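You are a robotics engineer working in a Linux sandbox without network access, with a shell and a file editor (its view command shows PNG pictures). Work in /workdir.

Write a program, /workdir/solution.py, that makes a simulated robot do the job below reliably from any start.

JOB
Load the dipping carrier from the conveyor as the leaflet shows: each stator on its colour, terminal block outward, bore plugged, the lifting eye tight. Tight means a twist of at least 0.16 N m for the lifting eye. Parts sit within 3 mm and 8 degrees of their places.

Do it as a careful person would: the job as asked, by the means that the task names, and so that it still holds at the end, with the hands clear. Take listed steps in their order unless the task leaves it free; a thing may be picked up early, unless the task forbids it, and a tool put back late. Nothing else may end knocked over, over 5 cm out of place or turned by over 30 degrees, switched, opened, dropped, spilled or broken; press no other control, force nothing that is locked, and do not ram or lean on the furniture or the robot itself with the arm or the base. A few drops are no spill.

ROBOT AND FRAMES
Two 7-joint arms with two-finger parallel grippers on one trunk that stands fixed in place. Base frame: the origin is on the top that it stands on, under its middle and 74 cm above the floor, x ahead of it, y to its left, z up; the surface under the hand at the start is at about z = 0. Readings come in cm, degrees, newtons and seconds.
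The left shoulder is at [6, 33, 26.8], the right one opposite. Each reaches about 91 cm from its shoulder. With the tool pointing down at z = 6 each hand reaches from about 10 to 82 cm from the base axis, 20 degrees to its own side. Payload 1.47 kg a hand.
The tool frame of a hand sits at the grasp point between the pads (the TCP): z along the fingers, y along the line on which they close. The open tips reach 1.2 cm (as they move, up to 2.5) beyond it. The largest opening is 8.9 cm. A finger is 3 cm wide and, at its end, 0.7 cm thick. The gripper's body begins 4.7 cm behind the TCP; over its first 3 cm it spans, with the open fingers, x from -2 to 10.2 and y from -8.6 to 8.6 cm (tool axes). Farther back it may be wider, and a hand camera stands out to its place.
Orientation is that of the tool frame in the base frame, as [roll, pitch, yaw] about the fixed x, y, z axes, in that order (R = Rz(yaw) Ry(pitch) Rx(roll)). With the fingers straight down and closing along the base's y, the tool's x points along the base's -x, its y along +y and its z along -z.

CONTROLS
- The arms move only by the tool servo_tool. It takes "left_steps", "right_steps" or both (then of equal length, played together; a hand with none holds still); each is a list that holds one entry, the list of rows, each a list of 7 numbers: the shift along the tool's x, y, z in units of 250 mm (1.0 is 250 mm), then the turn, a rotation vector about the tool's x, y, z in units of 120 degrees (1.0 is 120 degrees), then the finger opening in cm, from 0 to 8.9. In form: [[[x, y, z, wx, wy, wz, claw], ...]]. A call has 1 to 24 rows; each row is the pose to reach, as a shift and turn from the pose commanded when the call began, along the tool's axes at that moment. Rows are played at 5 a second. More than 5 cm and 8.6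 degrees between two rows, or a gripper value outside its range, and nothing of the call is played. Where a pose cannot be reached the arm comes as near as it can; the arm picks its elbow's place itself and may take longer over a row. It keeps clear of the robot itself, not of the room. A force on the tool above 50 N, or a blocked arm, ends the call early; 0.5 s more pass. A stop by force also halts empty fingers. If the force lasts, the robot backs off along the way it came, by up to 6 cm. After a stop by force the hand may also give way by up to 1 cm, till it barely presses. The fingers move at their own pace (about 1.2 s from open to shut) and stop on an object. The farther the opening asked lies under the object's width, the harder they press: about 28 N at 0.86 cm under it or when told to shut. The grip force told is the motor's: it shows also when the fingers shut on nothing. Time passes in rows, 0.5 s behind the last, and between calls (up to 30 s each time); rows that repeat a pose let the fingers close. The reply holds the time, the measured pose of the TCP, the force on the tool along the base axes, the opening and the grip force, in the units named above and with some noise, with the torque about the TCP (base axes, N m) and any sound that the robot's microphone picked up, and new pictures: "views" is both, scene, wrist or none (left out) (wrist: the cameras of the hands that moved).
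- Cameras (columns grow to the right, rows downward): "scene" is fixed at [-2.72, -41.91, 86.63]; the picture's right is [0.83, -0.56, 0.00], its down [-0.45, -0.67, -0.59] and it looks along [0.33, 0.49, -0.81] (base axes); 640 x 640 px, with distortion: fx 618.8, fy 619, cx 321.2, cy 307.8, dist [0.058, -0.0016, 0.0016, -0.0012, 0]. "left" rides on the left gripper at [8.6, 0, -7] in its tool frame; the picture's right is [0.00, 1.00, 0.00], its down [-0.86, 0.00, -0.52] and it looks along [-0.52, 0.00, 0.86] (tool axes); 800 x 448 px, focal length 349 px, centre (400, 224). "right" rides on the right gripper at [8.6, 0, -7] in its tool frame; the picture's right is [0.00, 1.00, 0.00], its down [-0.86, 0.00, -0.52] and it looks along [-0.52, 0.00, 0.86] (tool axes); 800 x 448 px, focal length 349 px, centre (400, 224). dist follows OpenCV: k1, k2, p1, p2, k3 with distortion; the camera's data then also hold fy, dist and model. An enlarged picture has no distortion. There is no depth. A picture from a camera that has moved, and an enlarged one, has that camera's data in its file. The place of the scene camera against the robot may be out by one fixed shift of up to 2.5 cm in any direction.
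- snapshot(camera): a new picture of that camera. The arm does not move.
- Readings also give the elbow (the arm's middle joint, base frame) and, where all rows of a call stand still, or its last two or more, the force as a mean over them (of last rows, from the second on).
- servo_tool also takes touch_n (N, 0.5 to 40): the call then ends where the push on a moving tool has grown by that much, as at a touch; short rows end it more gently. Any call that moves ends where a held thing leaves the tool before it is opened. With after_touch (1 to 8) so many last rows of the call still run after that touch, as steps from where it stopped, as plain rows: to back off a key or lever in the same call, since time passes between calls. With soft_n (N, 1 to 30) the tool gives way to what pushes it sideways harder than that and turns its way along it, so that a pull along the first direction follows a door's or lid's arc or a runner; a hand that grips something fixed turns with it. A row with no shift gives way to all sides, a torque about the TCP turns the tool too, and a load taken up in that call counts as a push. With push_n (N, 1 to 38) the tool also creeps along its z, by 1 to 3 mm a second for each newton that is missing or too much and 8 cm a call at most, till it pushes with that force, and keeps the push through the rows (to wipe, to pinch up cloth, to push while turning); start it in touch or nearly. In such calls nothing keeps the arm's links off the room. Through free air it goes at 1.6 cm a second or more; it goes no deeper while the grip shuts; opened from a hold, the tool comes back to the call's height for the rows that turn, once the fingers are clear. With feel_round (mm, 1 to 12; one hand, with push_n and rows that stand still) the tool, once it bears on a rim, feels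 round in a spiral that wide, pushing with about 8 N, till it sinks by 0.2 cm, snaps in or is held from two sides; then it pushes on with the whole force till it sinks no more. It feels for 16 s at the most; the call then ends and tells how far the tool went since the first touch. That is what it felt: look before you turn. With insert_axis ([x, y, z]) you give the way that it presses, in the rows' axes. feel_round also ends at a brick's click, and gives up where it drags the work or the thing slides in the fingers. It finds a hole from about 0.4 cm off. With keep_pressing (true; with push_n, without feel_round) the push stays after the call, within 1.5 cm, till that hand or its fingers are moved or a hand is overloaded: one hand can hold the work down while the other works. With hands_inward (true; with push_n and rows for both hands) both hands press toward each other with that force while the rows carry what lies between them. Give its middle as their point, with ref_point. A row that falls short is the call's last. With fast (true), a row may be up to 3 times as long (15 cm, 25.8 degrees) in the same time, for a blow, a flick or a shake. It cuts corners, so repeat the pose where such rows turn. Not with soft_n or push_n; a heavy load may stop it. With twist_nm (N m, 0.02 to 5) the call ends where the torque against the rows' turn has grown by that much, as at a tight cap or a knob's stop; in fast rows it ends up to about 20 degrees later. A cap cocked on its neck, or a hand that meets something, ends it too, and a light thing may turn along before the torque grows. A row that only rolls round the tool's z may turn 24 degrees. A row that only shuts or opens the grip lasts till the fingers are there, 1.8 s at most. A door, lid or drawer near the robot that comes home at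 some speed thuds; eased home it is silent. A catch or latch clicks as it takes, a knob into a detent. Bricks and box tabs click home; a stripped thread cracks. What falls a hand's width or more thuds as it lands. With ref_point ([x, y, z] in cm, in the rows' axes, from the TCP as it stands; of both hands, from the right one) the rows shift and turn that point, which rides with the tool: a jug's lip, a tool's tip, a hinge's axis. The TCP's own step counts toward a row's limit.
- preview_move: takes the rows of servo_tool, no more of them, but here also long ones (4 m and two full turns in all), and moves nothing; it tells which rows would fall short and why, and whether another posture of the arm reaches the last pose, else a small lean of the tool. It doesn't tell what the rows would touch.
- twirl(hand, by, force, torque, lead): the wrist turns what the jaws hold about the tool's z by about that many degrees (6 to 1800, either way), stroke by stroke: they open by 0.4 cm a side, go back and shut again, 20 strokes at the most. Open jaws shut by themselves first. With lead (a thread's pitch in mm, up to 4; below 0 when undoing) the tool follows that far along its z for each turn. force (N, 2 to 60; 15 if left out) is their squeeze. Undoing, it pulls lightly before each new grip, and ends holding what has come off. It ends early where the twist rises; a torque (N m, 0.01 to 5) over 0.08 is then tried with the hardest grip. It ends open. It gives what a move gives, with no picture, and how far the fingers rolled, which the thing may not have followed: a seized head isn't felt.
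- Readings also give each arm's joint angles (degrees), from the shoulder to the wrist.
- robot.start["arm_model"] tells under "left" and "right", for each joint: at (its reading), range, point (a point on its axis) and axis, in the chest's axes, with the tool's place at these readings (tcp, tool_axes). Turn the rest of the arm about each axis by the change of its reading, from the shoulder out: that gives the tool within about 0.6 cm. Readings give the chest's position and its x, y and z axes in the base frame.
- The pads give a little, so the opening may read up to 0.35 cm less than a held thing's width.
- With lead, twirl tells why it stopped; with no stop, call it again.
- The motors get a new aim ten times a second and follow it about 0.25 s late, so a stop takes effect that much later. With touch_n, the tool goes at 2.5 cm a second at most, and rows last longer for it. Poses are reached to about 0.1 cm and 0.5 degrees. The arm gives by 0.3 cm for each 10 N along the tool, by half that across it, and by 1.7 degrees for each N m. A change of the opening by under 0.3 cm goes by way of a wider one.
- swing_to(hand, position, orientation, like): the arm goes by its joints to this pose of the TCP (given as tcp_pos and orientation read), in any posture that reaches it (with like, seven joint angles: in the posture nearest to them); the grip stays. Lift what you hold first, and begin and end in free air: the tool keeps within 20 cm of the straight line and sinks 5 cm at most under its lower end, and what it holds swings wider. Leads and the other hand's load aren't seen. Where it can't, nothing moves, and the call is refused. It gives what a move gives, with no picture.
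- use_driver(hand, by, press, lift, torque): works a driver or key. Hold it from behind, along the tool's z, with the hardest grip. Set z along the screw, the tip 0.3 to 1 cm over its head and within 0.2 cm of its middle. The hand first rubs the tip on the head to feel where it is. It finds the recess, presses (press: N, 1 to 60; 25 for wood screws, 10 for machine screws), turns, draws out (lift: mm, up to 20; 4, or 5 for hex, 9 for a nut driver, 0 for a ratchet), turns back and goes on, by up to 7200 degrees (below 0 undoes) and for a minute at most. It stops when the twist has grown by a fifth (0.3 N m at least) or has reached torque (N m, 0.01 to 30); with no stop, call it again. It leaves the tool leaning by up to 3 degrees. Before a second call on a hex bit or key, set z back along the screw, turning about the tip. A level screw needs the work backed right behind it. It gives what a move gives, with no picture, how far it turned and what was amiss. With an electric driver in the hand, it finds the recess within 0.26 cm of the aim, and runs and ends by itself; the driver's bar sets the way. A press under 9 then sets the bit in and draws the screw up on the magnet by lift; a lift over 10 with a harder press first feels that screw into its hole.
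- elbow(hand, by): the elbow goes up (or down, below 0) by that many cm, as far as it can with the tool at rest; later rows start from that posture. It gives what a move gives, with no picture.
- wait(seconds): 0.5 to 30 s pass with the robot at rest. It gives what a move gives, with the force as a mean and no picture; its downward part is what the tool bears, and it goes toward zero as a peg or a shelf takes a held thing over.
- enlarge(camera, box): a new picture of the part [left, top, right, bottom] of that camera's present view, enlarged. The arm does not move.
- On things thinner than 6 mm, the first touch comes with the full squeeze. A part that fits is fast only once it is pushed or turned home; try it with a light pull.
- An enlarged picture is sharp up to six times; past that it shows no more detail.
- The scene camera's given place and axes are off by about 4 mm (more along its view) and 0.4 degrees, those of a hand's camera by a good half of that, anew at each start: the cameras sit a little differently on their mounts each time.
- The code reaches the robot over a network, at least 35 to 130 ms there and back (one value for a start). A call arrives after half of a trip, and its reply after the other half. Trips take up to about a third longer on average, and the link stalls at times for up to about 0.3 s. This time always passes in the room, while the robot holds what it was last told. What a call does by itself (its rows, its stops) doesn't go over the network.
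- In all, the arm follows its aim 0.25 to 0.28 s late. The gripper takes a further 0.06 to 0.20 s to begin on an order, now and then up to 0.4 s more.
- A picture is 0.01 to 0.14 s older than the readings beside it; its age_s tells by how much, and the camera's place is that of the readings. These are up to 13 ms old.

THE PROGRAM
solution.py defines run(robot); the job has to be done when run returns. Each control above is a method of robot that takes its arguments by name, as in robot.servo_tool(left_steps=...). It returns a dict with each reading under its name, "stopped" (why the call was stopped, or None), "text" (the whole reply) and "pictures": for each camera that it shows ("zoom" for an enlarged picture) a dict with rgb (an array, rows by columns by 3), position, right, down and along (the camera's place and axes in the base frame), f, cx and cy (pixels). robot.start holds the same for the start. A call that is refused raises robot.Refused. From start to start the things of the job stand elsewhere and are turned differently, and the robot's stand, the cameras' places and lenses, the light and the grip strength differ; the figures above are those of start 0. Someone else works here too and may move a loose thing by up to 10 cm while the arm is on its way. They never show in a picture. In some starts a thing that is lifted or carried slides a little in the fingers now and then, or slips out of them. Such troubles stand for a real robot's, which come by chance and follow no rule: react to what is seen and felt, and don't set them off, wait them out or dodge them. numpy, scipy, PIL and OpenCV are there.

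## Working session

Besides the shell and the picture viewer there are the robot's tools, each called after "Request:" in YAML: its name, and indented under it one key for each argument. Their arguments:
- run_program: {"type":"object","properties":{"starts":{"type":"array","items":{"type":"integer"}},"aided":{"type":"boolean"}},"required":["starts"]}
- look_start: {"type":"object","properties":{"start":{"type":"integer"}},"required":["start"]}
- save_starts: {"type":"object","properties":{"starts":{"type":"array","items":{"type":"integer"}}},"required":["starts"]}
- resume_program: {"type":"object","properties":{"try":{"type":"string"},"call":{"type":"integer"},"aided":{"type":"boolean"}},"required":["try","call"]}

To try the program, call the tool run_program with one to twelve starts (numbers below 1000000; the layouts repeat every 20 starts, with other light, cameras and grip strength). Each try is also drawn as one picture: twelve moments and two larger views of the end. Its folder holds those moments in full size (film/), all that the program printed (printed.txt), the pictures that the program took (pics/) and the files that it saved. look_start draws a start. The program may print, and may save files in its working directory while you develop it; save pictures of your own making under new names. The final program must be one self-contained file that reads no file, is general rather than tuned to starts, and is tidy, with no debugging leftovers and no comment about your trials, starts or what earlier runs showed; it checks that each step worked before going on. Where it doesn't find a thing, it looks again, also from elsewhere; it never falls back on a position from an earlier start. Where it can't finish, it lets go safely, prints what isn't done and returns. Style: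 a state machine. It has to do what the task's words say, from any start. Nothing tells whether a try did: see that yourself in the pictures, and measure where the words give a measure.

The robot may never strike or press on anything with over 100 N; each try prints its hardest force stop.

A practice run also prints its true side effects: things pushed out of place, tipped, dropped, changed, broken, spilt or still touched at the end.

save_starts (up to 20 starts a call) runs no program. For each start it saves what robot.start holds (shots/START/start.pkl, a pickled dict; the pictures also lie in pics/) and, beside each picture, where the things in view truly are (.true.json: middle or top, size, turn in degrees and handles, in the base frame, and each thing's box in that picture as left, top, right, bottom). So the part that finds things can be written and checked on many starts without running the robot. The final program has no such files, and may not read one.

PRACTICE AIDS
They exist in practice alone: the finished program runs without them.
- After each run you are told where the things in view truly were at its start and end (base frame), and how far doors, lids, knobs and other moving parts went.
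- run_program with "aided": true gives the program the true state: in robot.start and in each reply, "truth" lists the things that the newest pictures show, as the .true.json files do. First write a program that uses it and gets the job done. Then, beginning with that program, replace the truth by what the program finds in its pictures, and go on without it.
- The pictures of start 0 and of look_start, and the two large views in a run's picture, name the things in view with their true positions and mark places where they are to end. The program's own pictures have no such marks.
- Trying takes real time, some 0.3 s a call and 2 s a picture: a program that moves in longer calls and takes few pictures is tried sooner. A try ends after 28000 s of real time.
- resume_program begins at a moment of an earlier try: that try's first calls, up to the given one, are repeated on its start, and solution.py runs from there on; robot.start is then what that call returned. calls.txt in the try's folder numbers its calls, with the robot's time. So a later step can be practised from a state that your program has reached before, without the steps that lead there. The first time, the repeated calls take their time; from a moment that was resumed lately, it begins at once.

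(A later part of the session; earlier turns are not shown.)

```bash
cd /workdir && ls && wc -l src/* && cat build.sh && cat src/a_head.py src/b_models.py
```

```text
build.sh
dev
final.py
pics
runs
shots
solution.py
src
start0
tab.py
  114 src/a_head.py
  228 src/b_models.py
  274 src/c_vision.py
  194 src/d_scene.py
  243 src/e_hand.py
  132 src/f_plan.py
  370 src/g_job.py
 1555 total
#!/bin/bash
# build.sh [extra dev files...]
cd /workdir
python3 - "$@" <<'PY'
import glob,sys
s='\n\n\n'.join(open(f).read().strip('\n') for f in sorted(glob.glob('src/[a-z]_*.py')))+'\n'
open('final.py','w').write(s)
for f in sys.argv[1:]: s+=open(f).read()
open('solution.py','w').write(s); compile(s,'solution.py','exec'); print(len(open('final.py').readlines()),'lines')
PY
"""Load the dipping carrier: four stators, a plug in each bore, then the lifting eye.

Things are found by fitting their shapes to the hand cameras' pictures. A state machine
(class Job) takes the leaflet's steps in order and checks each by touch and by sight.
Lengths are in cm, angles in degrees, and poses are 4 x 4 matrices in the base frame.
"""
from collections import Counter, namedtuple
from copy import copy
from functools import lru_cache

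import cv2
import numpy as np
from scipy import ndimage
from scipy.optimize import least_squares
from scipy.spatial import KDTree
from scipy.spatial.transform import Rotation

# The leaflet's order, with each seat's bearing on the carrier.
SEATS = {'blue': -45, 'red': 135, 'green': 45, 'yellow': -135}
SEAT_RADIUS = 6.8
PLATE_TOP = 0.7
PIN_HEIGHT = 2.2
POST_TOP = 8.8
STUD_TOP = 9.9
PALLET_TOP = 6.3
PALLET_PITCH = 8.85
LEVELS = (0.0, PLATE_TOP, PALLET_TOP)
TABLE = ((-12, 78), (-70, 80))

CAMERA_PLACE = (8.56, 0.0, -7.0)
CAMERA_PITCH = 31.13
SHOULDERS = {'left': np.array([6.0, 33.0]), 'right': np.array([6.0, -33.0])}
WIDEST = 8.9


# ---------------------------------------------------------------- geometry

def frame(position=(0, 0, 0), turn=(0, 0, 0)):
    """Pose (or stack of poses) from a position and a rotation vector."""
    position, turn = np.broadcast_arrays(np.asarray(position, float), np.asarray(turn, float))
    pose = np.tile(np.eye(4), position.shape[:-1] + (1, 1))
    pose[..., :3, :3] = Rotation.from_rotvec(np.radians(turn)).as_matrix()
    pose[..., :3, 3] = position
    return pose


def standing(x, y, z, yaw=0.0):
    return frame((x, y, z), (0, 0, yaw))


def invert(pose):
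    return np.linalg.inv(pose)


def rotate(pose, vectors):
    return vectors @ np.swapaxes(pose[..., :3, :3], -1, -2)


def transform(pose, points):
    return rotate(pose, np.atleast_2d(points)) + pose[..., None, :3, 3]


def length(vectors):
    return np.sqrt(dot(vectors, vectors))


def dot(a, b):
    return np.einsum('...i,...i', a, b)


def unit(vectors):
    return vectors / np.maximum(length(vectors), 1e-9)[..., None]


def wrap(angle):
    return (angle + 180.0) % 360.0 - 180.0


def bearing(vector):
    return np.degrees(np.arctan2(vector[1], vector[0]))


def toward(angle):
    angle = np.radians(angle)
    return np.stack([np.cos(angle), np.sin(angle), np.zeros_like(angle)], -1)


def turn_of(pose):
    return Rotation.from_matrix(pose[:3, :3]).as_rotvec(degrees=True)


def tilt_of(pose):
    return np.degrees(np.arccos(np.clip(pose[..., 2, 2], -1, 1)))


def shifted(pose, shift):
    return frame(shift) @ pose


def apart(pose, other, distance, angle):
    change = invert(pose) @ other
    return length(change[:3, 3]) > distance or length(turn_of(change)) > angle


def steps(low, high, spacing):
    """Midpoints of equal cells, about `spacing` long, that fill the range."""
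    count = max(1, round((high - low) / spacing))
    return low + (np.arange(count) + 0.5) * (high - low) / count


def grid(*axes):
    return np.stack(np.meshgrid(*axes, indexing='ij'), -1).reshape(-1, len(axes))


# ---------------------------------------------------------------- shapes
# A solid gives its signed distance, points on its surface, and its outline as wires:
# rows of (point, direction, radius), where radius 0 is a sharp edge and any other
# radius one flank of a round bar.

UP = np.array([0.0, 0.0, 1.0])


def wire(points, directions, radius=0.0):
    rows = np.column_stack([points, np.broadcast_to(directions, points.shape)])
    flanks = (radius, -radius) if radius else (0.0,)
    return np.vstack([np.column_stack([rows, np.full(len(rows), r)]) for r in flanks])


def round_about(radius, spacing):
    return toward(steps(0, 360, min(90, np.degrees(spacing / radius))))


class Solid:
    def __init__(self, colour=None, place=np.eye(4), outlined=True):
        self.colour, self.place, self.outlined = colour, place, outlined
        self.inverse = invert(place)


class Tube(Solid):
    def __init__(self, radius, low, high, bore=0.0, **looks):
        super().__init__(**looks)
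        self.radius, self.low, self.high, self.bore = radius, low, high, bore

    def distance(self, points):
        r, z = np.hypot(points[..., 0], points[..., 1]), points[..., 2]
        side = np.maximum(r - self.radius, self.bore - r) if self.bore else r - self.radius
        return np.maximum(side, np.maximum(self.low - z, z - self.high))

    def surface(self, spacing):
        rings = [(self.radius, z) for z in steps(self.low, self.high, spacing)]
        rings += [(r, z) for r in steps(self.bore, self.radius, spacing)
                  for z in (self.low, self.high)]
        return np.vstack([r * round_about(r, spacing) + z * UP for r, z in rings])

    def outline(self, spacing):
        out = round_about(self.radius, spacing)
        rims = [wire(self.radius * out + z * UP, np.cross(UP, out)) for z in (self.low, self.high)]
        if self.high - self.low < 1.0:
            return rims[1]
        axis = steps(self.low, self.high, spacing)[:, None] * UP
        return np.vstack(rims + [wire(axis, UP, self.radius)])


class Ring(Solid):
    def __init__(self, radius, thickness, **looks):
        super().__init__(**looks)
        self.radius, self.half = radius, thickness / 2

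    def distance(self, points):
        r = np.hypot(points[..., 0], points[..., 1])
        return np.hypot(r - self.radius, points[..., 2]) - self.half

    def surface(self, spacing):
        out = round_about(self.radius, spacing)
        return np.vstack([(self.radius + r) * out + z * UP
                          for r, z, _ in self.half * toward(steps(0, 360, 60))])

    def outline(self, spacing):
        out = round_about(self.radius, spacing)
        return wire(self.radius * out, np.cross(UP, out), self.half)


class Box(Solid):
    def __init__(self, corner, opposite, **looks):
        super().__init__(**looks)
        self.low, self.high = np.minimum(corner, opposite), np.maximum(corner, opposite)

    def distance(self, points):
        beyond = np.maximum(self.low - points, points - self.high)
        return length(np.maximum(beyond, 0)) + np.minimum(beyond.max(-1), 0)

    def lattice(self, spacing, filled):
        return grid(*[steps(low, high, spacing) if axis in filled else (low, high)
                      for axis, (low, high) in enumerate(zip(self.low, self.high))])

    def surface(self, spacing):
        return np.vstack([self.lattice(spacing, face) for face in ((0, 1), (0, 2), (1, 2))])

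    def outline(self, spacing):
        return np.vstack([wire(self.lattice(spacing, [k]), np.eye(3)[k]) for k in range(3)])


class Shape:
    """Solids that make up one thing. Its origin is under its middle when it stands."""
    RAY = np.cumsum(np.linspace(0.12, 0.6, 22))
    SIDES = unit(np.random.default_rng(0).normal(size=(160, 3)))

    def __init__(self, solids, spacing):
        self.solids, self.spacing, self.shown = solids, spacing, {}
        wires = [(s.place, s.outline(0.7 * spacing)) for s in solids if s.outlined]
        wires = np.vstack([np.column_stack([transform(place, w[:, :3]), rotate(place, w[:, 3:6]),
                                            w[:, 6]]) for place, w in wires])
        self.wires = wires[(wires[:, 6] != 0) | (self.distance(wires[:, :3]) > -0.02)]
        patches = [transform(s.place, s.surface(spacing)) for s in solids]
        patches = [points[self.distance(points) > -0.02] for points in patches]
        self.points = np.vstack(patches + [self.wires[self.wires[:, 6] == 0, :3]])
        painted = [(point, s.colour) for s, patch in zip(solids, patches) if s.colour
                   for point in patch]
        self.spots = np.reshape([point for point, _ in painted], (-1, 3))
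        self.colours = np.array([COLOURS.index(colour) for _, colour in painted], int)
        self.size = np.ptp(self.points, axis=0)
        self.middle = self.points.min(0) + self.size / 2
        self.reach = length(self.points - self.middle).max()

    def distance(self, points):
        return np.min([s.distance(transform(s.inverse, points)) for s in self.solids], 0)

    def contour(self, eye):
        """The outline's points as seen from `eye` (one place or a stack of them)."""
        centre, along, radius = self.wires[:, :3], self.wires[:, 3:6], self.wires[:, 6:]
        sight = eye[..., None, :] - centre
        sight = sight - along * dot(sight, along)[..., None]
        near = radius ** 2 / np.maximum(dot(sight, sight)[..., None], radius ** 2 + 1e-9)
        return centre + near * sight + radius * np.sqrt(1 - near) * unit(np.cross(along, sight))

    def exposed(self, points, eye):
        rays = points[:, None] + unit(eye - points)[:, None] * self.RAY[:, None]
        return self.distance(rays).min(1) > -0.02

    def exposure(self, eyes):
        """Which outline points and which coloured spots show, roughly, to each of the eyes."""
        sides = ((eyes - self.middle) @ self.SIDES.T).argmax(1)
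        for side in set(sides) - set(self.shown):
            eye = self.middle + (15 + 2 * self.reach) * self.SIDES[side]
            self.shown[side] = self.exposed(np.vstack([self.contour(eye), self.spots]), eye)
        return np.hsplit(np.array([self.shown[side] for side in sides]), [len(self.wires)])

    def gap(self, pose, cloud):
        """Least distance, up to 3 cm, from the table and a cloud of (x, y, z, margin) rows."""
        points = transform(invert(pose), cloud[:, :3])
        near = (abs(points - self.middle) < self.size / 2 + 3).all(1)
        table = transform(pose, self.points)[:, 2].min()
        return (self.distance(points[near]) - cloud[near, 3]).min(initial=min(table, 3.0))


COLOURS = [*SEATS, 'copper', 'brass', 'white']


def seat_place(colour):
    return frame(SEAT_RADIUS * toward(SEATS[colour]) + PLATE_TOP * UP, (0, 0, SEATS[colour]))


def pins(place):
    return [Tube(0.28, 0, PIN_HEIGHT, place=place @ frame(3.04 * toward(angle)), outlined=False)
            for angle in (45, 135, 225, 315)]


def stator_shape(colour):
    """A stator with its terminal block toward x."""
    return Shape([Tube(2.68, 1.0, 4.05, bore=1.52),
                  Tube(2.71, 2.6, 4.1, bore=2.3, colour=colour),
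                  Ring(2.03, 0.75, colour='copper', place=frame((0, 0, 4.58))),
                  Ring(2.03, 0.75, colour='copper', place=frame((0, 0, 0.46))),
                  Box((1.68, -1.0, 5.0), (2.55, 1.0, 6.07), colour=colour)], 0.7)


def plug_shape():
    return Shape([Tube(1.45, 0, 4.95, colour='white'), Tube(0.8, 4.95, 7.15, colour='white')], 0.55)


def eye_shape():
    """The lifting eye with its ring in the plane of x and z."""
    return Shape([Tube(1.3, 0, 1.35, colour='brass'),
                  Ring(1.7, 0.92, colour='brass', place=frame((0, 0, 3.36), (90, 0, 0)))], 0.5)


def carrier_shape():
    solids = [Tube(11.45, 0, PLATE_TOP - 0.01), Tube(0.69, 1.0, POST_TOP),
              Tube(0.4, POST_TOP, STUD_TOP, outlined=False)]
    for colour in SEATS:
        solids += [Tube(3.33, -0.1, 0, colour=colour, place=seat_place(colour))]
        solids += pins(seat_place(colour))
    return Shape(solids, 1.0)


def leaflet_shape():
    """The leaning card and its prop; the origin is the middle of its front edge."""
    return Shape([Box((0, -21, -0.1), (30, 21, 0), colour='white', place=frame(turn=(0, -62, 0))),
                  Box((13, -21, 0), (19, 21, 21), outlined=False)], 2.0)


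def conveyor_shape():
    """The conveyor along x with its pallets and motor; the origin is under the first pallet."""
    last = PALLET_PITCH * (len(SEATS) - 1)
    solids = [Box((-7.4, -4.9, 0), (last + 14.5, 4.9, 5.2)),
              Box((-4.8, -4.6, 5.2), (last + 4.8, 4.6, PALLET_TOP)),
              Box((last + 9.5, -20, 0), (last + 15.5, -4.9, 6.5))]
    for x in np.linspace(0, last, len(SEATS)):
        solids += pins(frame((x, 0, PALLET_TOP)))
    return Shape(solids, 0.9)


def trunk_shape():
    """The robot's own fixed parts: the mast, and the arms' feet and columns."""
    solids = [Tube(5.5, 0, 6), Tube(4, 6, 11), Box((-13, -3.2, 11), (5.5, 3.2, 15)),
              Box((-6, -2, 15), (0, 2, 60))]
    for x, y in SHOULDERS.values():
        place = frame((x, y, 0))
        solids += [Tube(6.4, 0, 1, place=place), Tube(4.6, 1, 32, place=place)]
    return Shape(solids, 1.2)


def tip_reach(opening):
    """How far the finger tips stand beyond the TCP."""
    return np.sqrt(5.2 ** 2 - (opening / 2 - 1) ** 2) - 2.68


@lru_cache(maxsize=None)
def gripper_shape(opening):
    tip = tip_reach(opening)
    solids = [Box((-2.1, -4.2, -8), (2.1, 4.2, -4.7)), Box((-3.4, -5.0, -16), (3.4, 5.0, -8)),
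              Box((-5.7, -2, -12.5), (-3, 2, -8.7)), Box((7.3, -1.4, -10.4), (10.8, 1.4, -6.9)),
              Box((3, -0.7, -14), (8, 0.7, -9.5)), Box((-4.8, -4.8, -29), (4.8, 4.8, -16))]
    for side in (-1, 1):
        y = side * opening / 2
        solids += [Box((-1.55, y, tip - 4.2), (1.55, y + 0.7 * side, tip)),
                   Box((-1.3, y, tip - 4.5), (1.3, y + 1.4 * side, tip - 1.4)),
                   Box((-1.9, y, tip - 6.5), (1.9, y + 2.0 * side, tip - 4.2)),
                   Box((-1.9, y, -9), (1.9, y + 4.2 * side, tip - 5.4))]
    return Shape(solids, 1.5)
```

```bash
cd /workdir && cat src/c_vision.py
```

```text
# ---------------------------------------------------------------- seeing

HUES = {'blue': (224, 14), 'red': (358, 7), 'green': (131, 22), 'yellow': (45, 7),
        'copper': (19, 8), 'brass': (40, 10)}
TABLE_TINT = np.array([0.94, 0.99, 1.07])
CAMERA_MOUNT = frame(CAMERA_PLACE, (0, -CAMERA_PITCH, 0)) @ frame(turn=(0, 0, 90))
RANDOM = np.random.default_rng(1)

Match = namedtuple('Match', 'pose colour edges seen worth')


def ramp(values, low, high):
    return np.clip((values - low) / (high - low), 0, 1)


def balanced(rgb):
    """A picture with its cast removed and the table's brightness at 1."""
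    image = cv2.GaussianBlur(rgb.astype(np.float32), (0, 0), 0.7)
    dull = image[::4, ::4].reshape(-1, 3)
    dull = dull[(dull.min(1) > np.maximum(45, 0.6 * dull.max(1))) & (dull.max(1) < 240)]
    if len(dull) < 100:
        return image / 100
    level = np.percentile(dull.mean(1), 35)
    table = dull[dull.mean(1) < 1.25 * level]
    tint = np.median(table / table.mean(1, keepdims=True), 0)
    return (image * TABLE_TINT / (tint * level)).astype(np.float32)


def likeness(image):
    """How much each pixel looks like each of COLOURS, from 0 to 1."""
    hue, saturation, value = cv2.split(cv2.cvtColor(image, cv2.COLOR_RGB2HSV))
    vivid = ramp(saturation, 0.2, 0.36) * ramp(value, 0.15, 0.3)
    maps = [vivid * np.exp(-0.5 * (wrap(hue - middle) / spread) ** 2)
            for middle, spread in HUES.values()]
    warmth = np.log((image[..., 0] + 0.01) / (image[..., 2] + 0.01))
    maps.append(ramp(warmth, -0.08, -0.02) * ramp(saturation, 0.25, 0.15) * ramp(value, 0.4, 0.8))
    return np.dstack(maps).astype(np.float16)


class View:
    """One picture of a hand camera."""
    COARSE = 3

    def __init__(self, picture, camera, opening):
        self.camera, self.focal = camera, picture['f']
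        self.centre = np.array([picture['cx'], picture['cy']]) - 0.5
        axes = np.column_stack([picture[key] for key in ('right', 'down', 'along')])
        self.given = frame(picture['position'], turn_of(axes))
        self.image = balanced(picture['rgb'])
        self.likeness = likeness(self.image)
        self.clear = self.between_fingers(gripper_shape(round(opening, 1)))
        self.fields, self.depth = {}, None

    @property
    def pose(self):
        return self.camera.bias @ self.given @ self.camera.mount

    def pixels(self, points):
        """Pixels of points that are given in the camera's frame."""
        return points[..., :2] / np.maximum(points[..., 2:], 0.1) * self.focal + self.centre

    def lookup(self, pixels):
        """Rows and columns of the pixels, and whether the room shows there."""
        height, width = self.clear.shape
        columns = np.clip(pixels[..., 0] + 0.5, 0, width - 1).astype(int)
        rows = np.clip(pixels[..., 1] + 0.5, 0, height - 1).astype(int)
        return rows, columns, self.clear[rows, columns]

    def sight(self, points):
        """Rows and columns of points in the camera's frame, and whether nothing hides them."""
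        rows, columns, clear = self.lookup(self.pixels(points))
        if self.depth is not None:
            clear &= points[..., 2] < self.depth[rows // self.COARSE, columns // self.COARSE]
        return rows, columns, clear

    def shows(self, point):
        return self.sight(transform(invert(self.pose), point))[2][0]

    def between_fingers(self, gripper):
        """A mask of the picture without its border and the fingers."""
        mask = np.zeros(self.image.shape[:2], np.uint8)
        mask[3:-3, 3:-3] = 1
        from_tool = invert(CAMERA_MOUNT @ self.camera.mount)
        for box in gripper.solids[-8:]:
            corners = self.pixels(transform(from_tool, box.lattice(1, [])))
            cv2.fillConvexPoly(mask, cv2.convexHull(corners.round().astype(np.int32)), 0)
        return cv2.erode(mask, np.ones((3, 3), np.uint8)) > 0

    def behind(self, things):
        """The same view, knowing how far it can see before it meets one of the things."""
        view = copy(self)
        empty = np.full(np.add(self.clear.shape, self.COARSE) // self.COARSE, 1e4, np.float32)
        view.depth = empty.copy()
        for thing in things:
            points = transform(invert(self.pose) @ thing.pose, thing.shape.points)
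            rows, columns, clear = self.sight(points)
            depths = np.maximum(points[:, 2], 5)
            radii = (0.6 * thing.shape.spacing * self.focal / self.COARSE / depths).round()
            for radius in np.unique(radii[clear]).astype(int):
                layer, these = empty.copy(), clear & (radii == radius)
                np.minimum.at(layer, (rows[these] // self.COARSE, columns[these] // self.COARSE),
                              depths[these] + 1.0 + thing.margin)
                disc = cv2.getStructuringElement(cv2.MORPH_ELLIPSE, (2 * radius + 1,) * 2)
                view.depth = np.minimum(view.depth, cv2.erode(layer, disc))
        return view

    def edge_field(self, blur):
        """Vectors as long as an edge is sure, from 0 to 1, at twice the edge's direction."""
        level = int(np.clip(np.round(np.log2(max(blur, 0.5))), -1, 3))
        if level not in self.fields:
            dx, dy = (cv2.Sobel(self.image, cv2.CV_32F, *d) / 8 for d in ((1, 0), (0, 1)))
            xx, yy, xy = dot(dx, dx), dot(dy, dy), dot(dx, dy)
            field = np.dstack([yy - xx, -2 * xy]) / (xx + yy + 0.045 ** 2)[..., None]
            if level >= 0:
                field = 1.4 ** level * cv2.GaussianBlur(field, (0, 0), 2 ** level)
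            self.fields[level] = field.astype(np.float16)
        return self.fields[level]

    def trace(self, shape, poses):
        """The camera's place in the shape's frame, the shape's outline in its own and in the
        camera's frame, and the outline's direction in the picture."""
        relative = invert(self.pose) @ poses
        eye = invert(relative)[..., :3, 3]
        contour = shape.contour(eye)
        points = transform(relative, contour)
        ahead = transform(relative, contour + 0.05 * shape.wires[:, 3:6])
        return eye, contour, points, unit(self.pixels(ahead) - self.pixels(points))

    def agreement(self, shape, poses, blur):
        """For a stack of poses: the colours' and the edges' agreement, and the share seen."""
        eyes, contour, points, along = self.trace(shape, poses)
        outline_shown, spots_shown = shape.exposure(eyes)
        if len(poses) == 1:
            outline_shown = shape.exposed(contour[0], eyes[0])[None]
        rows, columns, clear = self.sight(points)
        field = self.edge_field(blur * self.focal / length(eyes - shape.middle).mean())
        x, y = along[..., 0], along[..., 1]
        support = dot(field[rows, columns], np.stack([x * x - y * y, 2 * x * y], -1))
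        counted = outline_shown & clear
        edges = (support * counted).sum(1) / (counted.sum(1) + 2)
        seen = counted.sum(1) / np.maximum(outline_shown.sum(1), 1)
        rows, columns, clear = self.sight(transform(invert(self.pose) @ poses, shape.spots))
        counted = spots_shown & clear
        alike = self.likeness[rows, columns, shape.colours].astype(np.float32)
        return (alike * counted).sum(1) / (counted.sum(1) + 2), edges, seen

    def nearest_edges(self, shape, pose, window):
        """Outline points, the picture's edges within `window` cm of them, and their normals."""
        eye, contour, points, along = self.trace(shape, pose)
        keep = self.sight(points)[2] & shape.exposed(contour, eye)
        contour, pixels = contour[keep], self.pixels(points[keep])
        normals = along[keep, ::-1] * (1, -1)
        if not len(contour):
            return contour, pixels, normals
        window = max(2.0, window * self.focal / length(eye - shape.middle))
        offsets = np.arange(-window - 1.5, window + 1.6, 0.25)
        lines = (pixels[:, None] + normals[:, None] * offsets[:, None]).astype(np.float32)
        profile = cv2.remap(self.image, lines, None, cv2.INTER_CUBIC,
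                            borderMode=cv2.BORDER_REPLICATE)
        slope = length(profile[:, 6:] - profile[:, :-6])
        inner, offsets = slope[:, 1:-1], offsets[4:-4]
        peaks = (inner >= slope[:, :-2]) & (inner > slope[:, 2:]) & (inner > 0.06)
        peaks &= self.lookup(lines[:, 4:-4])[2]
        worth = peaks * np.sqrt(inner) * np.exp(-(offsets / window) ** 2)
        found = worth.max(1) > 0
        pixels = pixels + normals * offsets[worth.argmax(1), None]
        return contour[found], pixels[found], normals[found]


class Fitter:
    """Fits a shape to views. `spread` tells how far it may be off in shift and turn along
    `axes`; `others` are the things that can hide it and that it can't be inside of."""

    def __init__(self, shape, views, spread, others=(), axes=np.eye(4)):
        self.shape, self.spread, self.others, self.axes = shape, np.array(spread), others, axes
        self.views = [view.behind(others) for view in views]

    def nudged(self, poses, changes):
        """Poses shifted, and turned about the shape's middle."""
        middle = transform(poses, self.shape.middle)[..., 0, :]
        shift, turn = rotate(self.axes, changes[..., :3]), rotate(self.axes, changes[..., 3:])
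        return frame(middle + shift, turn) @ frame(-middle) @ poses

    def overlap(self, poses):
        """How deep the shape is in the table or in other things, from 0 to 1."""
        points = transform(poses, self.shape.points[::len(self.shape.points) // 36 | 1])
        gaps = points[..., 2]
        middle = points.mean((0, 1))
        for other in self.others:
            if other.distance(middle) < length(points - middle).max():
                gaps = np.minimum(gaps, other.distance(points) + other.margin)
        return ramp(ramp(-gaps, 0.2, 0.7).mean(1), 0, 0.3)

    def judge(self, poses, blur):
        scores = [view.agreement(self.shape, poses, blur) for view in self.views]
        colour, edges, seen = np.swapaxes(scores, 0, 1)
        weights, seen = seen / (seen.sum(0) + 0.02), seen.sum(0)
        colour, edges = (colour * weights).sum(0), (edges * weights).sum(0)
        worth = (0.7 * colour + edges) * seen / (seen + 0.08 * len(self.views))
        return Match(poses, colour, edges, seen, worth - 0.7 * self.overlap(poses))

    def assess(self, pose):
        return Match(*(values[0] for values in self.judge(pose[None], 0)))

    def best_of(self, poses, blur, count=1):
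        return poses[np.argsort(-self.judge(poses, blur).worth)[:count]]

    def evolve(self, poses, rounds, count):
        """Random search from the given poses, in ever smaller steps."""
        for scale in np.geomspace(1, 0.1, rounds):
            best = self.best_of(poses, 0.5 * self.spread[0] * scale ** 0.6, round(2 + 18 * scale))
            parents = best[RANDOM.integers(len(best), size=count)]
            changes = RANDOM.normal(size=(count, 6)) * scale * self.spread
            poses = np.vstack([best, self.nudged(parents, changes)])
        return self.best_of(poses, 0.1 * self.spread[0])[0]

    def refine(self, pose, camera=None):
        """Draw the outline onto the pictures' edges; with `camera`, true its mount as well."""
        scales = np.concatenate([self.spread, [0.3 if camera else 0] * 6])
        free = np.flatnonzero(scales)
        for window, noise in ((0.5 * self.spread[0], 2.0), (0.15, 1.0), (0.1, 0.6), (0.1, 0.5)):
            pairs = [(view.pose, view.pixels, *view.nearest_edges(self.shape, pose, window))
                     for view in self.views]

            def misfit(values):
                change = np.bincount(free, values, 12) * scales
                moved, mount = self.nudged(pose, change[:6]), frame(change[6:9], change[9:])
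                errors = [dot(project(transform(invert(eye @ mount) @ moved, points)) - edges, normals)
                          for eye, project, points, edges, normals in pairs]
                return np.concatenate([0.5 * values, *errors])

            values = least_squares(misfit, np.zeros(len(free)), loss='cauchy', f_scale=noise,
                                   max_nfev=12, ftol=1e-4).x
            best = np.bincount(free, values, 12) * scales
            pose = self.nudged(pose, best[:6])
            if camera:
                camera.mount = camera.mount @ frame(best[6:9], best[9:])
        return self.assess(pose)


def blobs(views, colour, size, heights):
    """Places over the table where the views agree on a patch of a colour, best first."""
    cell = 0.6
    axes = [steps(low, high, cell) for low, high in TABLE] + [heights]
    points = grid(*axes)
    total, count = np.zeros((2, len(points)))
    for view in views:
        local = transform(invert(view.pose), points)
        rows, columns, clear = view.sight(local)
        weight = clear * 40 ** 2 / dot(local, local)
        total += weight * view.likeness[rows, columns, COLOURS.index(colour)]
        count += weight
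    share = (total / (count + 0.5)).reshape([len(axis) for axis in axes]) ** 2
    near, wide = (ndimage.gaussian_filter(share, np.array([1, 1, 0]) * k * size / cell)
                  for k in (0.4, 1.0))
    response = near - 0.8 * wide
    span = round(1.5 * size / cell)
    peaks = response == ndimage.maximum_filter(response, (span, span, 2 * len(heights)))
    peaks = np.flatnonzero(peaks & (response > 0.002))
    return points[peaks[np.argsort(-response.ravel()[peaks])]]


class Camera:
    """What must be put on a hand camera's given pose to get its true one."""

    def __init__(self):
        self.bias, self.mount = np.eye(4), np.eye(4)
        self.pairs, self.calibrated = [], False

    def note(self, view, tool):
        """Bring the given poses into line with the tool's readings."""
        self.pairs.append((view.given @ invert(CAMERA_MOUNT), tool))
        turn = frame(turn=np.mean([turn_of(b @ invert(a)) for a, b in self.pairs], 0))
        self.bias = shifted(turn, np.median([(b - turn @ a)[:3, 3] for a, b in self.pairs], 0))
```

```bash
cd /workdir && cat src/d_scene.py
```

```text
# ---------------------------------------------------------------- the things and where they are

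# How a kind of thing is looked for: the size of its patch of colour, where that lies on it, the
# heights that it can have, the first uncertainty of place and yaw, and the least agreement of
# colours and of edges that convinces.
Looks = namedtuple('Looks', 'size anchor heights shift yaw colour edges')
LOOKS = {'carrier': Looks(6, seat_place('blue')[:3, 3], (0.7, 4), 0.8, 6, 0.3, 0.45),
         'leaflet': Looks(22, (7, 0, 13), (13,), 3.0, 10, 0.5, 0.55),
         'stator': Looks(5, (0, 0, 3.4), (3.2, 5, 7, 8.5, 10, 11.5), 0.6, 20, 0.42, 0.4),
         'plug': Looks(3, (0, 0, 3.2), (1.6, 3.4, 5.5, 7.5, 9.5), 0.6, 0, 0.4, 0.53),
         'eye': Looks(3, (0, 0, 2.7), (1, 2.8, 5, 7, 9, 11.5), 0.6, 20, 0.35, 0.45)}

# Changes of pose that show so little that each is tried after a fit.
NEAR_MISSES = {'stator': frame(turn=np.arange(0, 360, 5)[:, None] * UP),
               'leaflet': frame(np.arange(-15, 15, 0.25)[:, None] * toward(90))}


class Thing:
    """A thing in the room. Its pose is None while it isn't known; `seat` is the leaflet's step
    that it has been used for."""

    def __init__(self, name, kind, shape, colour=None, pose=None, margin=0.0):
        self.name, self.kind, self.shape, self.colour = name, kind, shape, colour
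        self.pose, self.margin = pose, margin
        self.last_seen = self.seat = None
        self.close_views = []

    @property
    def middle(self):
        return transform(self.pose, self.shape.middle)[0]

    @property
    def stands(self):
        return tilt_of(self.pose) < 0.01 and np.isclose(self.pose[2, 3], LEVELS, atol=1e-3).any()

    def distance(self, points):
        return self.shape.distance(transform(invert(self.pose), points))

    def is_like(self, match):
        looks = LOOKS[self.kind]
        return (match.colour > looks.colour and match.edges > looks.edges
                and match.seen > 0.25 and match.worth > 0.6)

    def lose(self):
        if self.pose is not None:
            self.last_seen = self.middle
        self.pose = self.seat = None
        self.close_views = []


def best(matches):
    return max(matches, key=lambda match: match.worth)


def on_level(pose):
    """The standing pose that a nearly standing one comes to, or None."""
    for level in LEVELS:
        if tilt_of(pose) < 5 and abs(pose[2, 3] - level) < 0.3:
            return standing(*pose[:2, 3], level, bearing(pose[:3, 0]))
    return None


class Scene:
    def __init__(self):
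        self.carrier = Thing('carrier', 'carrier', carrier_shape(), 'blue')
        self.leaflet = Thing('leaflet', 'leaflet', leaflet_shape(), 'white', margin=1.0)
        self.stators = {colour: Thing(f'{colour} stator', 'stator', stator_shape(colour), colour)
                        for colour in SEATS}
        plug = plug_shape()
        self.plugs = [Thing('plug', 'plug', plug, 'white') for _ in SEATS]
        self.eye = Thing('lifting eye', 'eye', eye_shape(), 'brass')
        self.parts = [*self.stators.values(), *self.plugs, self.eye]
        self.loose = [self.carrier, self.leaflet, *self.parts]
        self.conveyor = Thing('conveyor', 'fixture', conveyor_shape(), margin=0.15)
        self.fixed = [self.conveyor,
                      Thing('trunk', 'fixture', trunk_shape(), pose=np.eye(4), margin=1.5)]

    def around(self, thing):
        return [other for other in self.loose + self.fixed
                if other is not thing and other.pose is not None]

    def missing(self):
        return [thing for thing in self.loose if thing.pose is None]

    def cloud(self, without=None):
        """Surface points of the known things, each with the margin to keep from it."""
        return np.vstack([np.insert(transform(thing.pose, thing.shape.points), 3, thing.margin, 1)
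                          for thing in self.around(without)])

    def fitter(self, thing, views, freely=False):
        """A fitter for the thing as it stands or, if `freely`, in any attitude."""
        looks = LOOKS[thing.kind]
        spread = [looks.shift] * 3 + [20] * 3 if freely else [looks.shift] * 2 + [0, 0, 0, looks.yaw]
        return Fitter(thing.shape, views, spread, self.around(thing))

    def fit(self, thing, views, poses, freely=False):
        """The best match at or near any of the poses."""
        fitter = self.fitter(thing, views, freely)
        starts = [fitter.evolve(np.array(poses), *((11, 300) if freely else (7, 120)))]
        match = best(fitter.refine(pose) for pose in starts + [poses[0]] * (len(poses) == 1))
        if thing.kind in NEAR_MISSES:
            pose = fitter.best_of(match.pose @ NEAR_MISSES[thing.kind], 0.1 * fitter.spread[0])[0]
            match = best([match, fitter.refine(pose)])
        return match

    def accept(self, thing, match):
        """Take a convincing match as the thing's place; the carrier's load goes with it."""
        if not thing.is_like(match):
            return False
        if thing is self.carrier and thing.pose is not None:
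            for part in self.parts:
                if part.seat:
                    part.pose = match.pose @ invert(thing.pose) @ part.pose
        thing.pose = match.pose
        return True

    def track(self, thing, views):
        """Confirm a thing near where it was, and correct its place."""
        if thing.stands:
            return self.accept(thing, self.fit(thing, views, [thing.pose]))
        pose = self.fitter(thing, views + thing.close_views, freely=True).refine(thing.pose).pose
        return self.accept(thing, self.fitter(thing, views).assess(pose))

    def examine(self, thing, views):
        """Settle a thing's place and attitude on views from several sides."""
        if thing not in self.parts:
            return self.track(thing, views)
        match = best([self.fit(thing, views, [thing.pose], freely=True),
                      self.tumbled(thing, views, thing.middle)])
        pose = on_level(match.pose)
        thing.close_views = views if pose is None else []
        return self.accept(thing, match if pose is None else self.fit(thing, views, [pose]))

    def review(self, view):
        """Give up the places of loose things that a view should show well and doesn't."""
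        for thing in self.loose:
            if thing.pose is not None and not thing.seat and view.shows(thing.middle):
                match = self.fitter(thing, [view]).assess(thing.pose)
                if match.seen > 0.7 and match.edges < 0.2 and match.colour < 0.3:
                    thing.lose()

    def calibrate(self, camera, views):
        """Find how a camera sits on its mount from its views of the carrier."""
        fitter = self.fitter(self.carrier, views)
        for _ in range(2):
            self.carrier.pose = fitter.refine(self.carrier.pose, camera).pose
        camera.calibrated = True

    def place_conveyor(self):
        """The conveyor lies under the row of stators, as they stand at first."""
        row = np.array([stator.pose[:3, 3] for stator in self.stators.values()])
        row = row[np.isclose(row[:, 2], PALLET_TOP)]
        if self.conveyor.pose is None and len(row) > 1:
            row = row[np.argsort(length(row - self.carrier.middle))]
            self.conveyor.pose = standing(*row[0, :2], 0, bearing(row[-1] - row[0]))

    def floor(self, place):
        on_plate = self.carrier.pose is not None and self.carrier.distance((*place[:2], 0.3)) < 0
        return PLATE_TOP if on_plate else 0.0

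    def upright(self, thing, views, spot):
        """The best match of a thing that stands on the first view's line of sight to a spot."""
        looks, eye = LOOKS[thing.kind], views[0].pose[:3, 3]
        levels = (self.floor(spot), PALLET_TOP) if thing in self.parts else (0.0,)
        heights = RANDOM.choice(levels, (700, 1)) + looks.anchor[2]
        places = eye + (spot - eye) * (heights - eye[2]) / (spot[2] - eye[2])
        places += RANDOM.normal(size=places.shape) * (looks.shift, looks.shift, 0)
        poses = frame(places, RANDOM.uniform(0, 360, heights.shape) * UP)
        return self.fit(thing, views, poses @ frame(np.negative(looks.anchor)))

    def tumbled(self, thing, views, spot):
        """The best match of a part in any attitude at a spot."""
        turns = Rotation.from_quat(RANDOM.normal(size=(1500, 4))).as_rotvec(degrees=True)
        poses = frame(spot + RANDOM.normal(size=turns.shape) * 0.5, turns)
        anchor = LOOKS[thing.kind].anchor
        return self.fit(thing, views, poses @ frame(np.negative(anchor)), freely=True)

    def find(self, thing, views, thoroughly=False):
        """Look for a thing all over the views: standing or, if `thoroughly`, in any attitude."""
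        looks, others, matches = LOOKS[thing.kind], self.around(thing), []
        open_views = [view.behind(others) for view in views]
        spots = [spot for spot in blobs(open_views, thing.colour, looks.size, looks.heights)[:60]
                 if all(other.distance(spot) > 0.3 for other in others)]
        for spot in spots[:10]:
            near = sorted((view for view, free in zip(views, open_views) if free.shows(spot)),
                          key=lambda view: length(view.pose[:3, 3] - spot))[:4]
            if near:
                matches.append(self.upright(thing, near, spot))
            if len(near) > 1 and thoroughly and thing in self.parts:
                matches.append(self.tumbled(thing, near, spot))
            matches = [match for match in matches if thing.is_like(match) and match.seen > 0.5]
            if any(match.edges > looks.edges + 0.13 and match.seen > 1 for match in matches):
                break
        return bool(matches) and self.accept(thing, best(matches))
```

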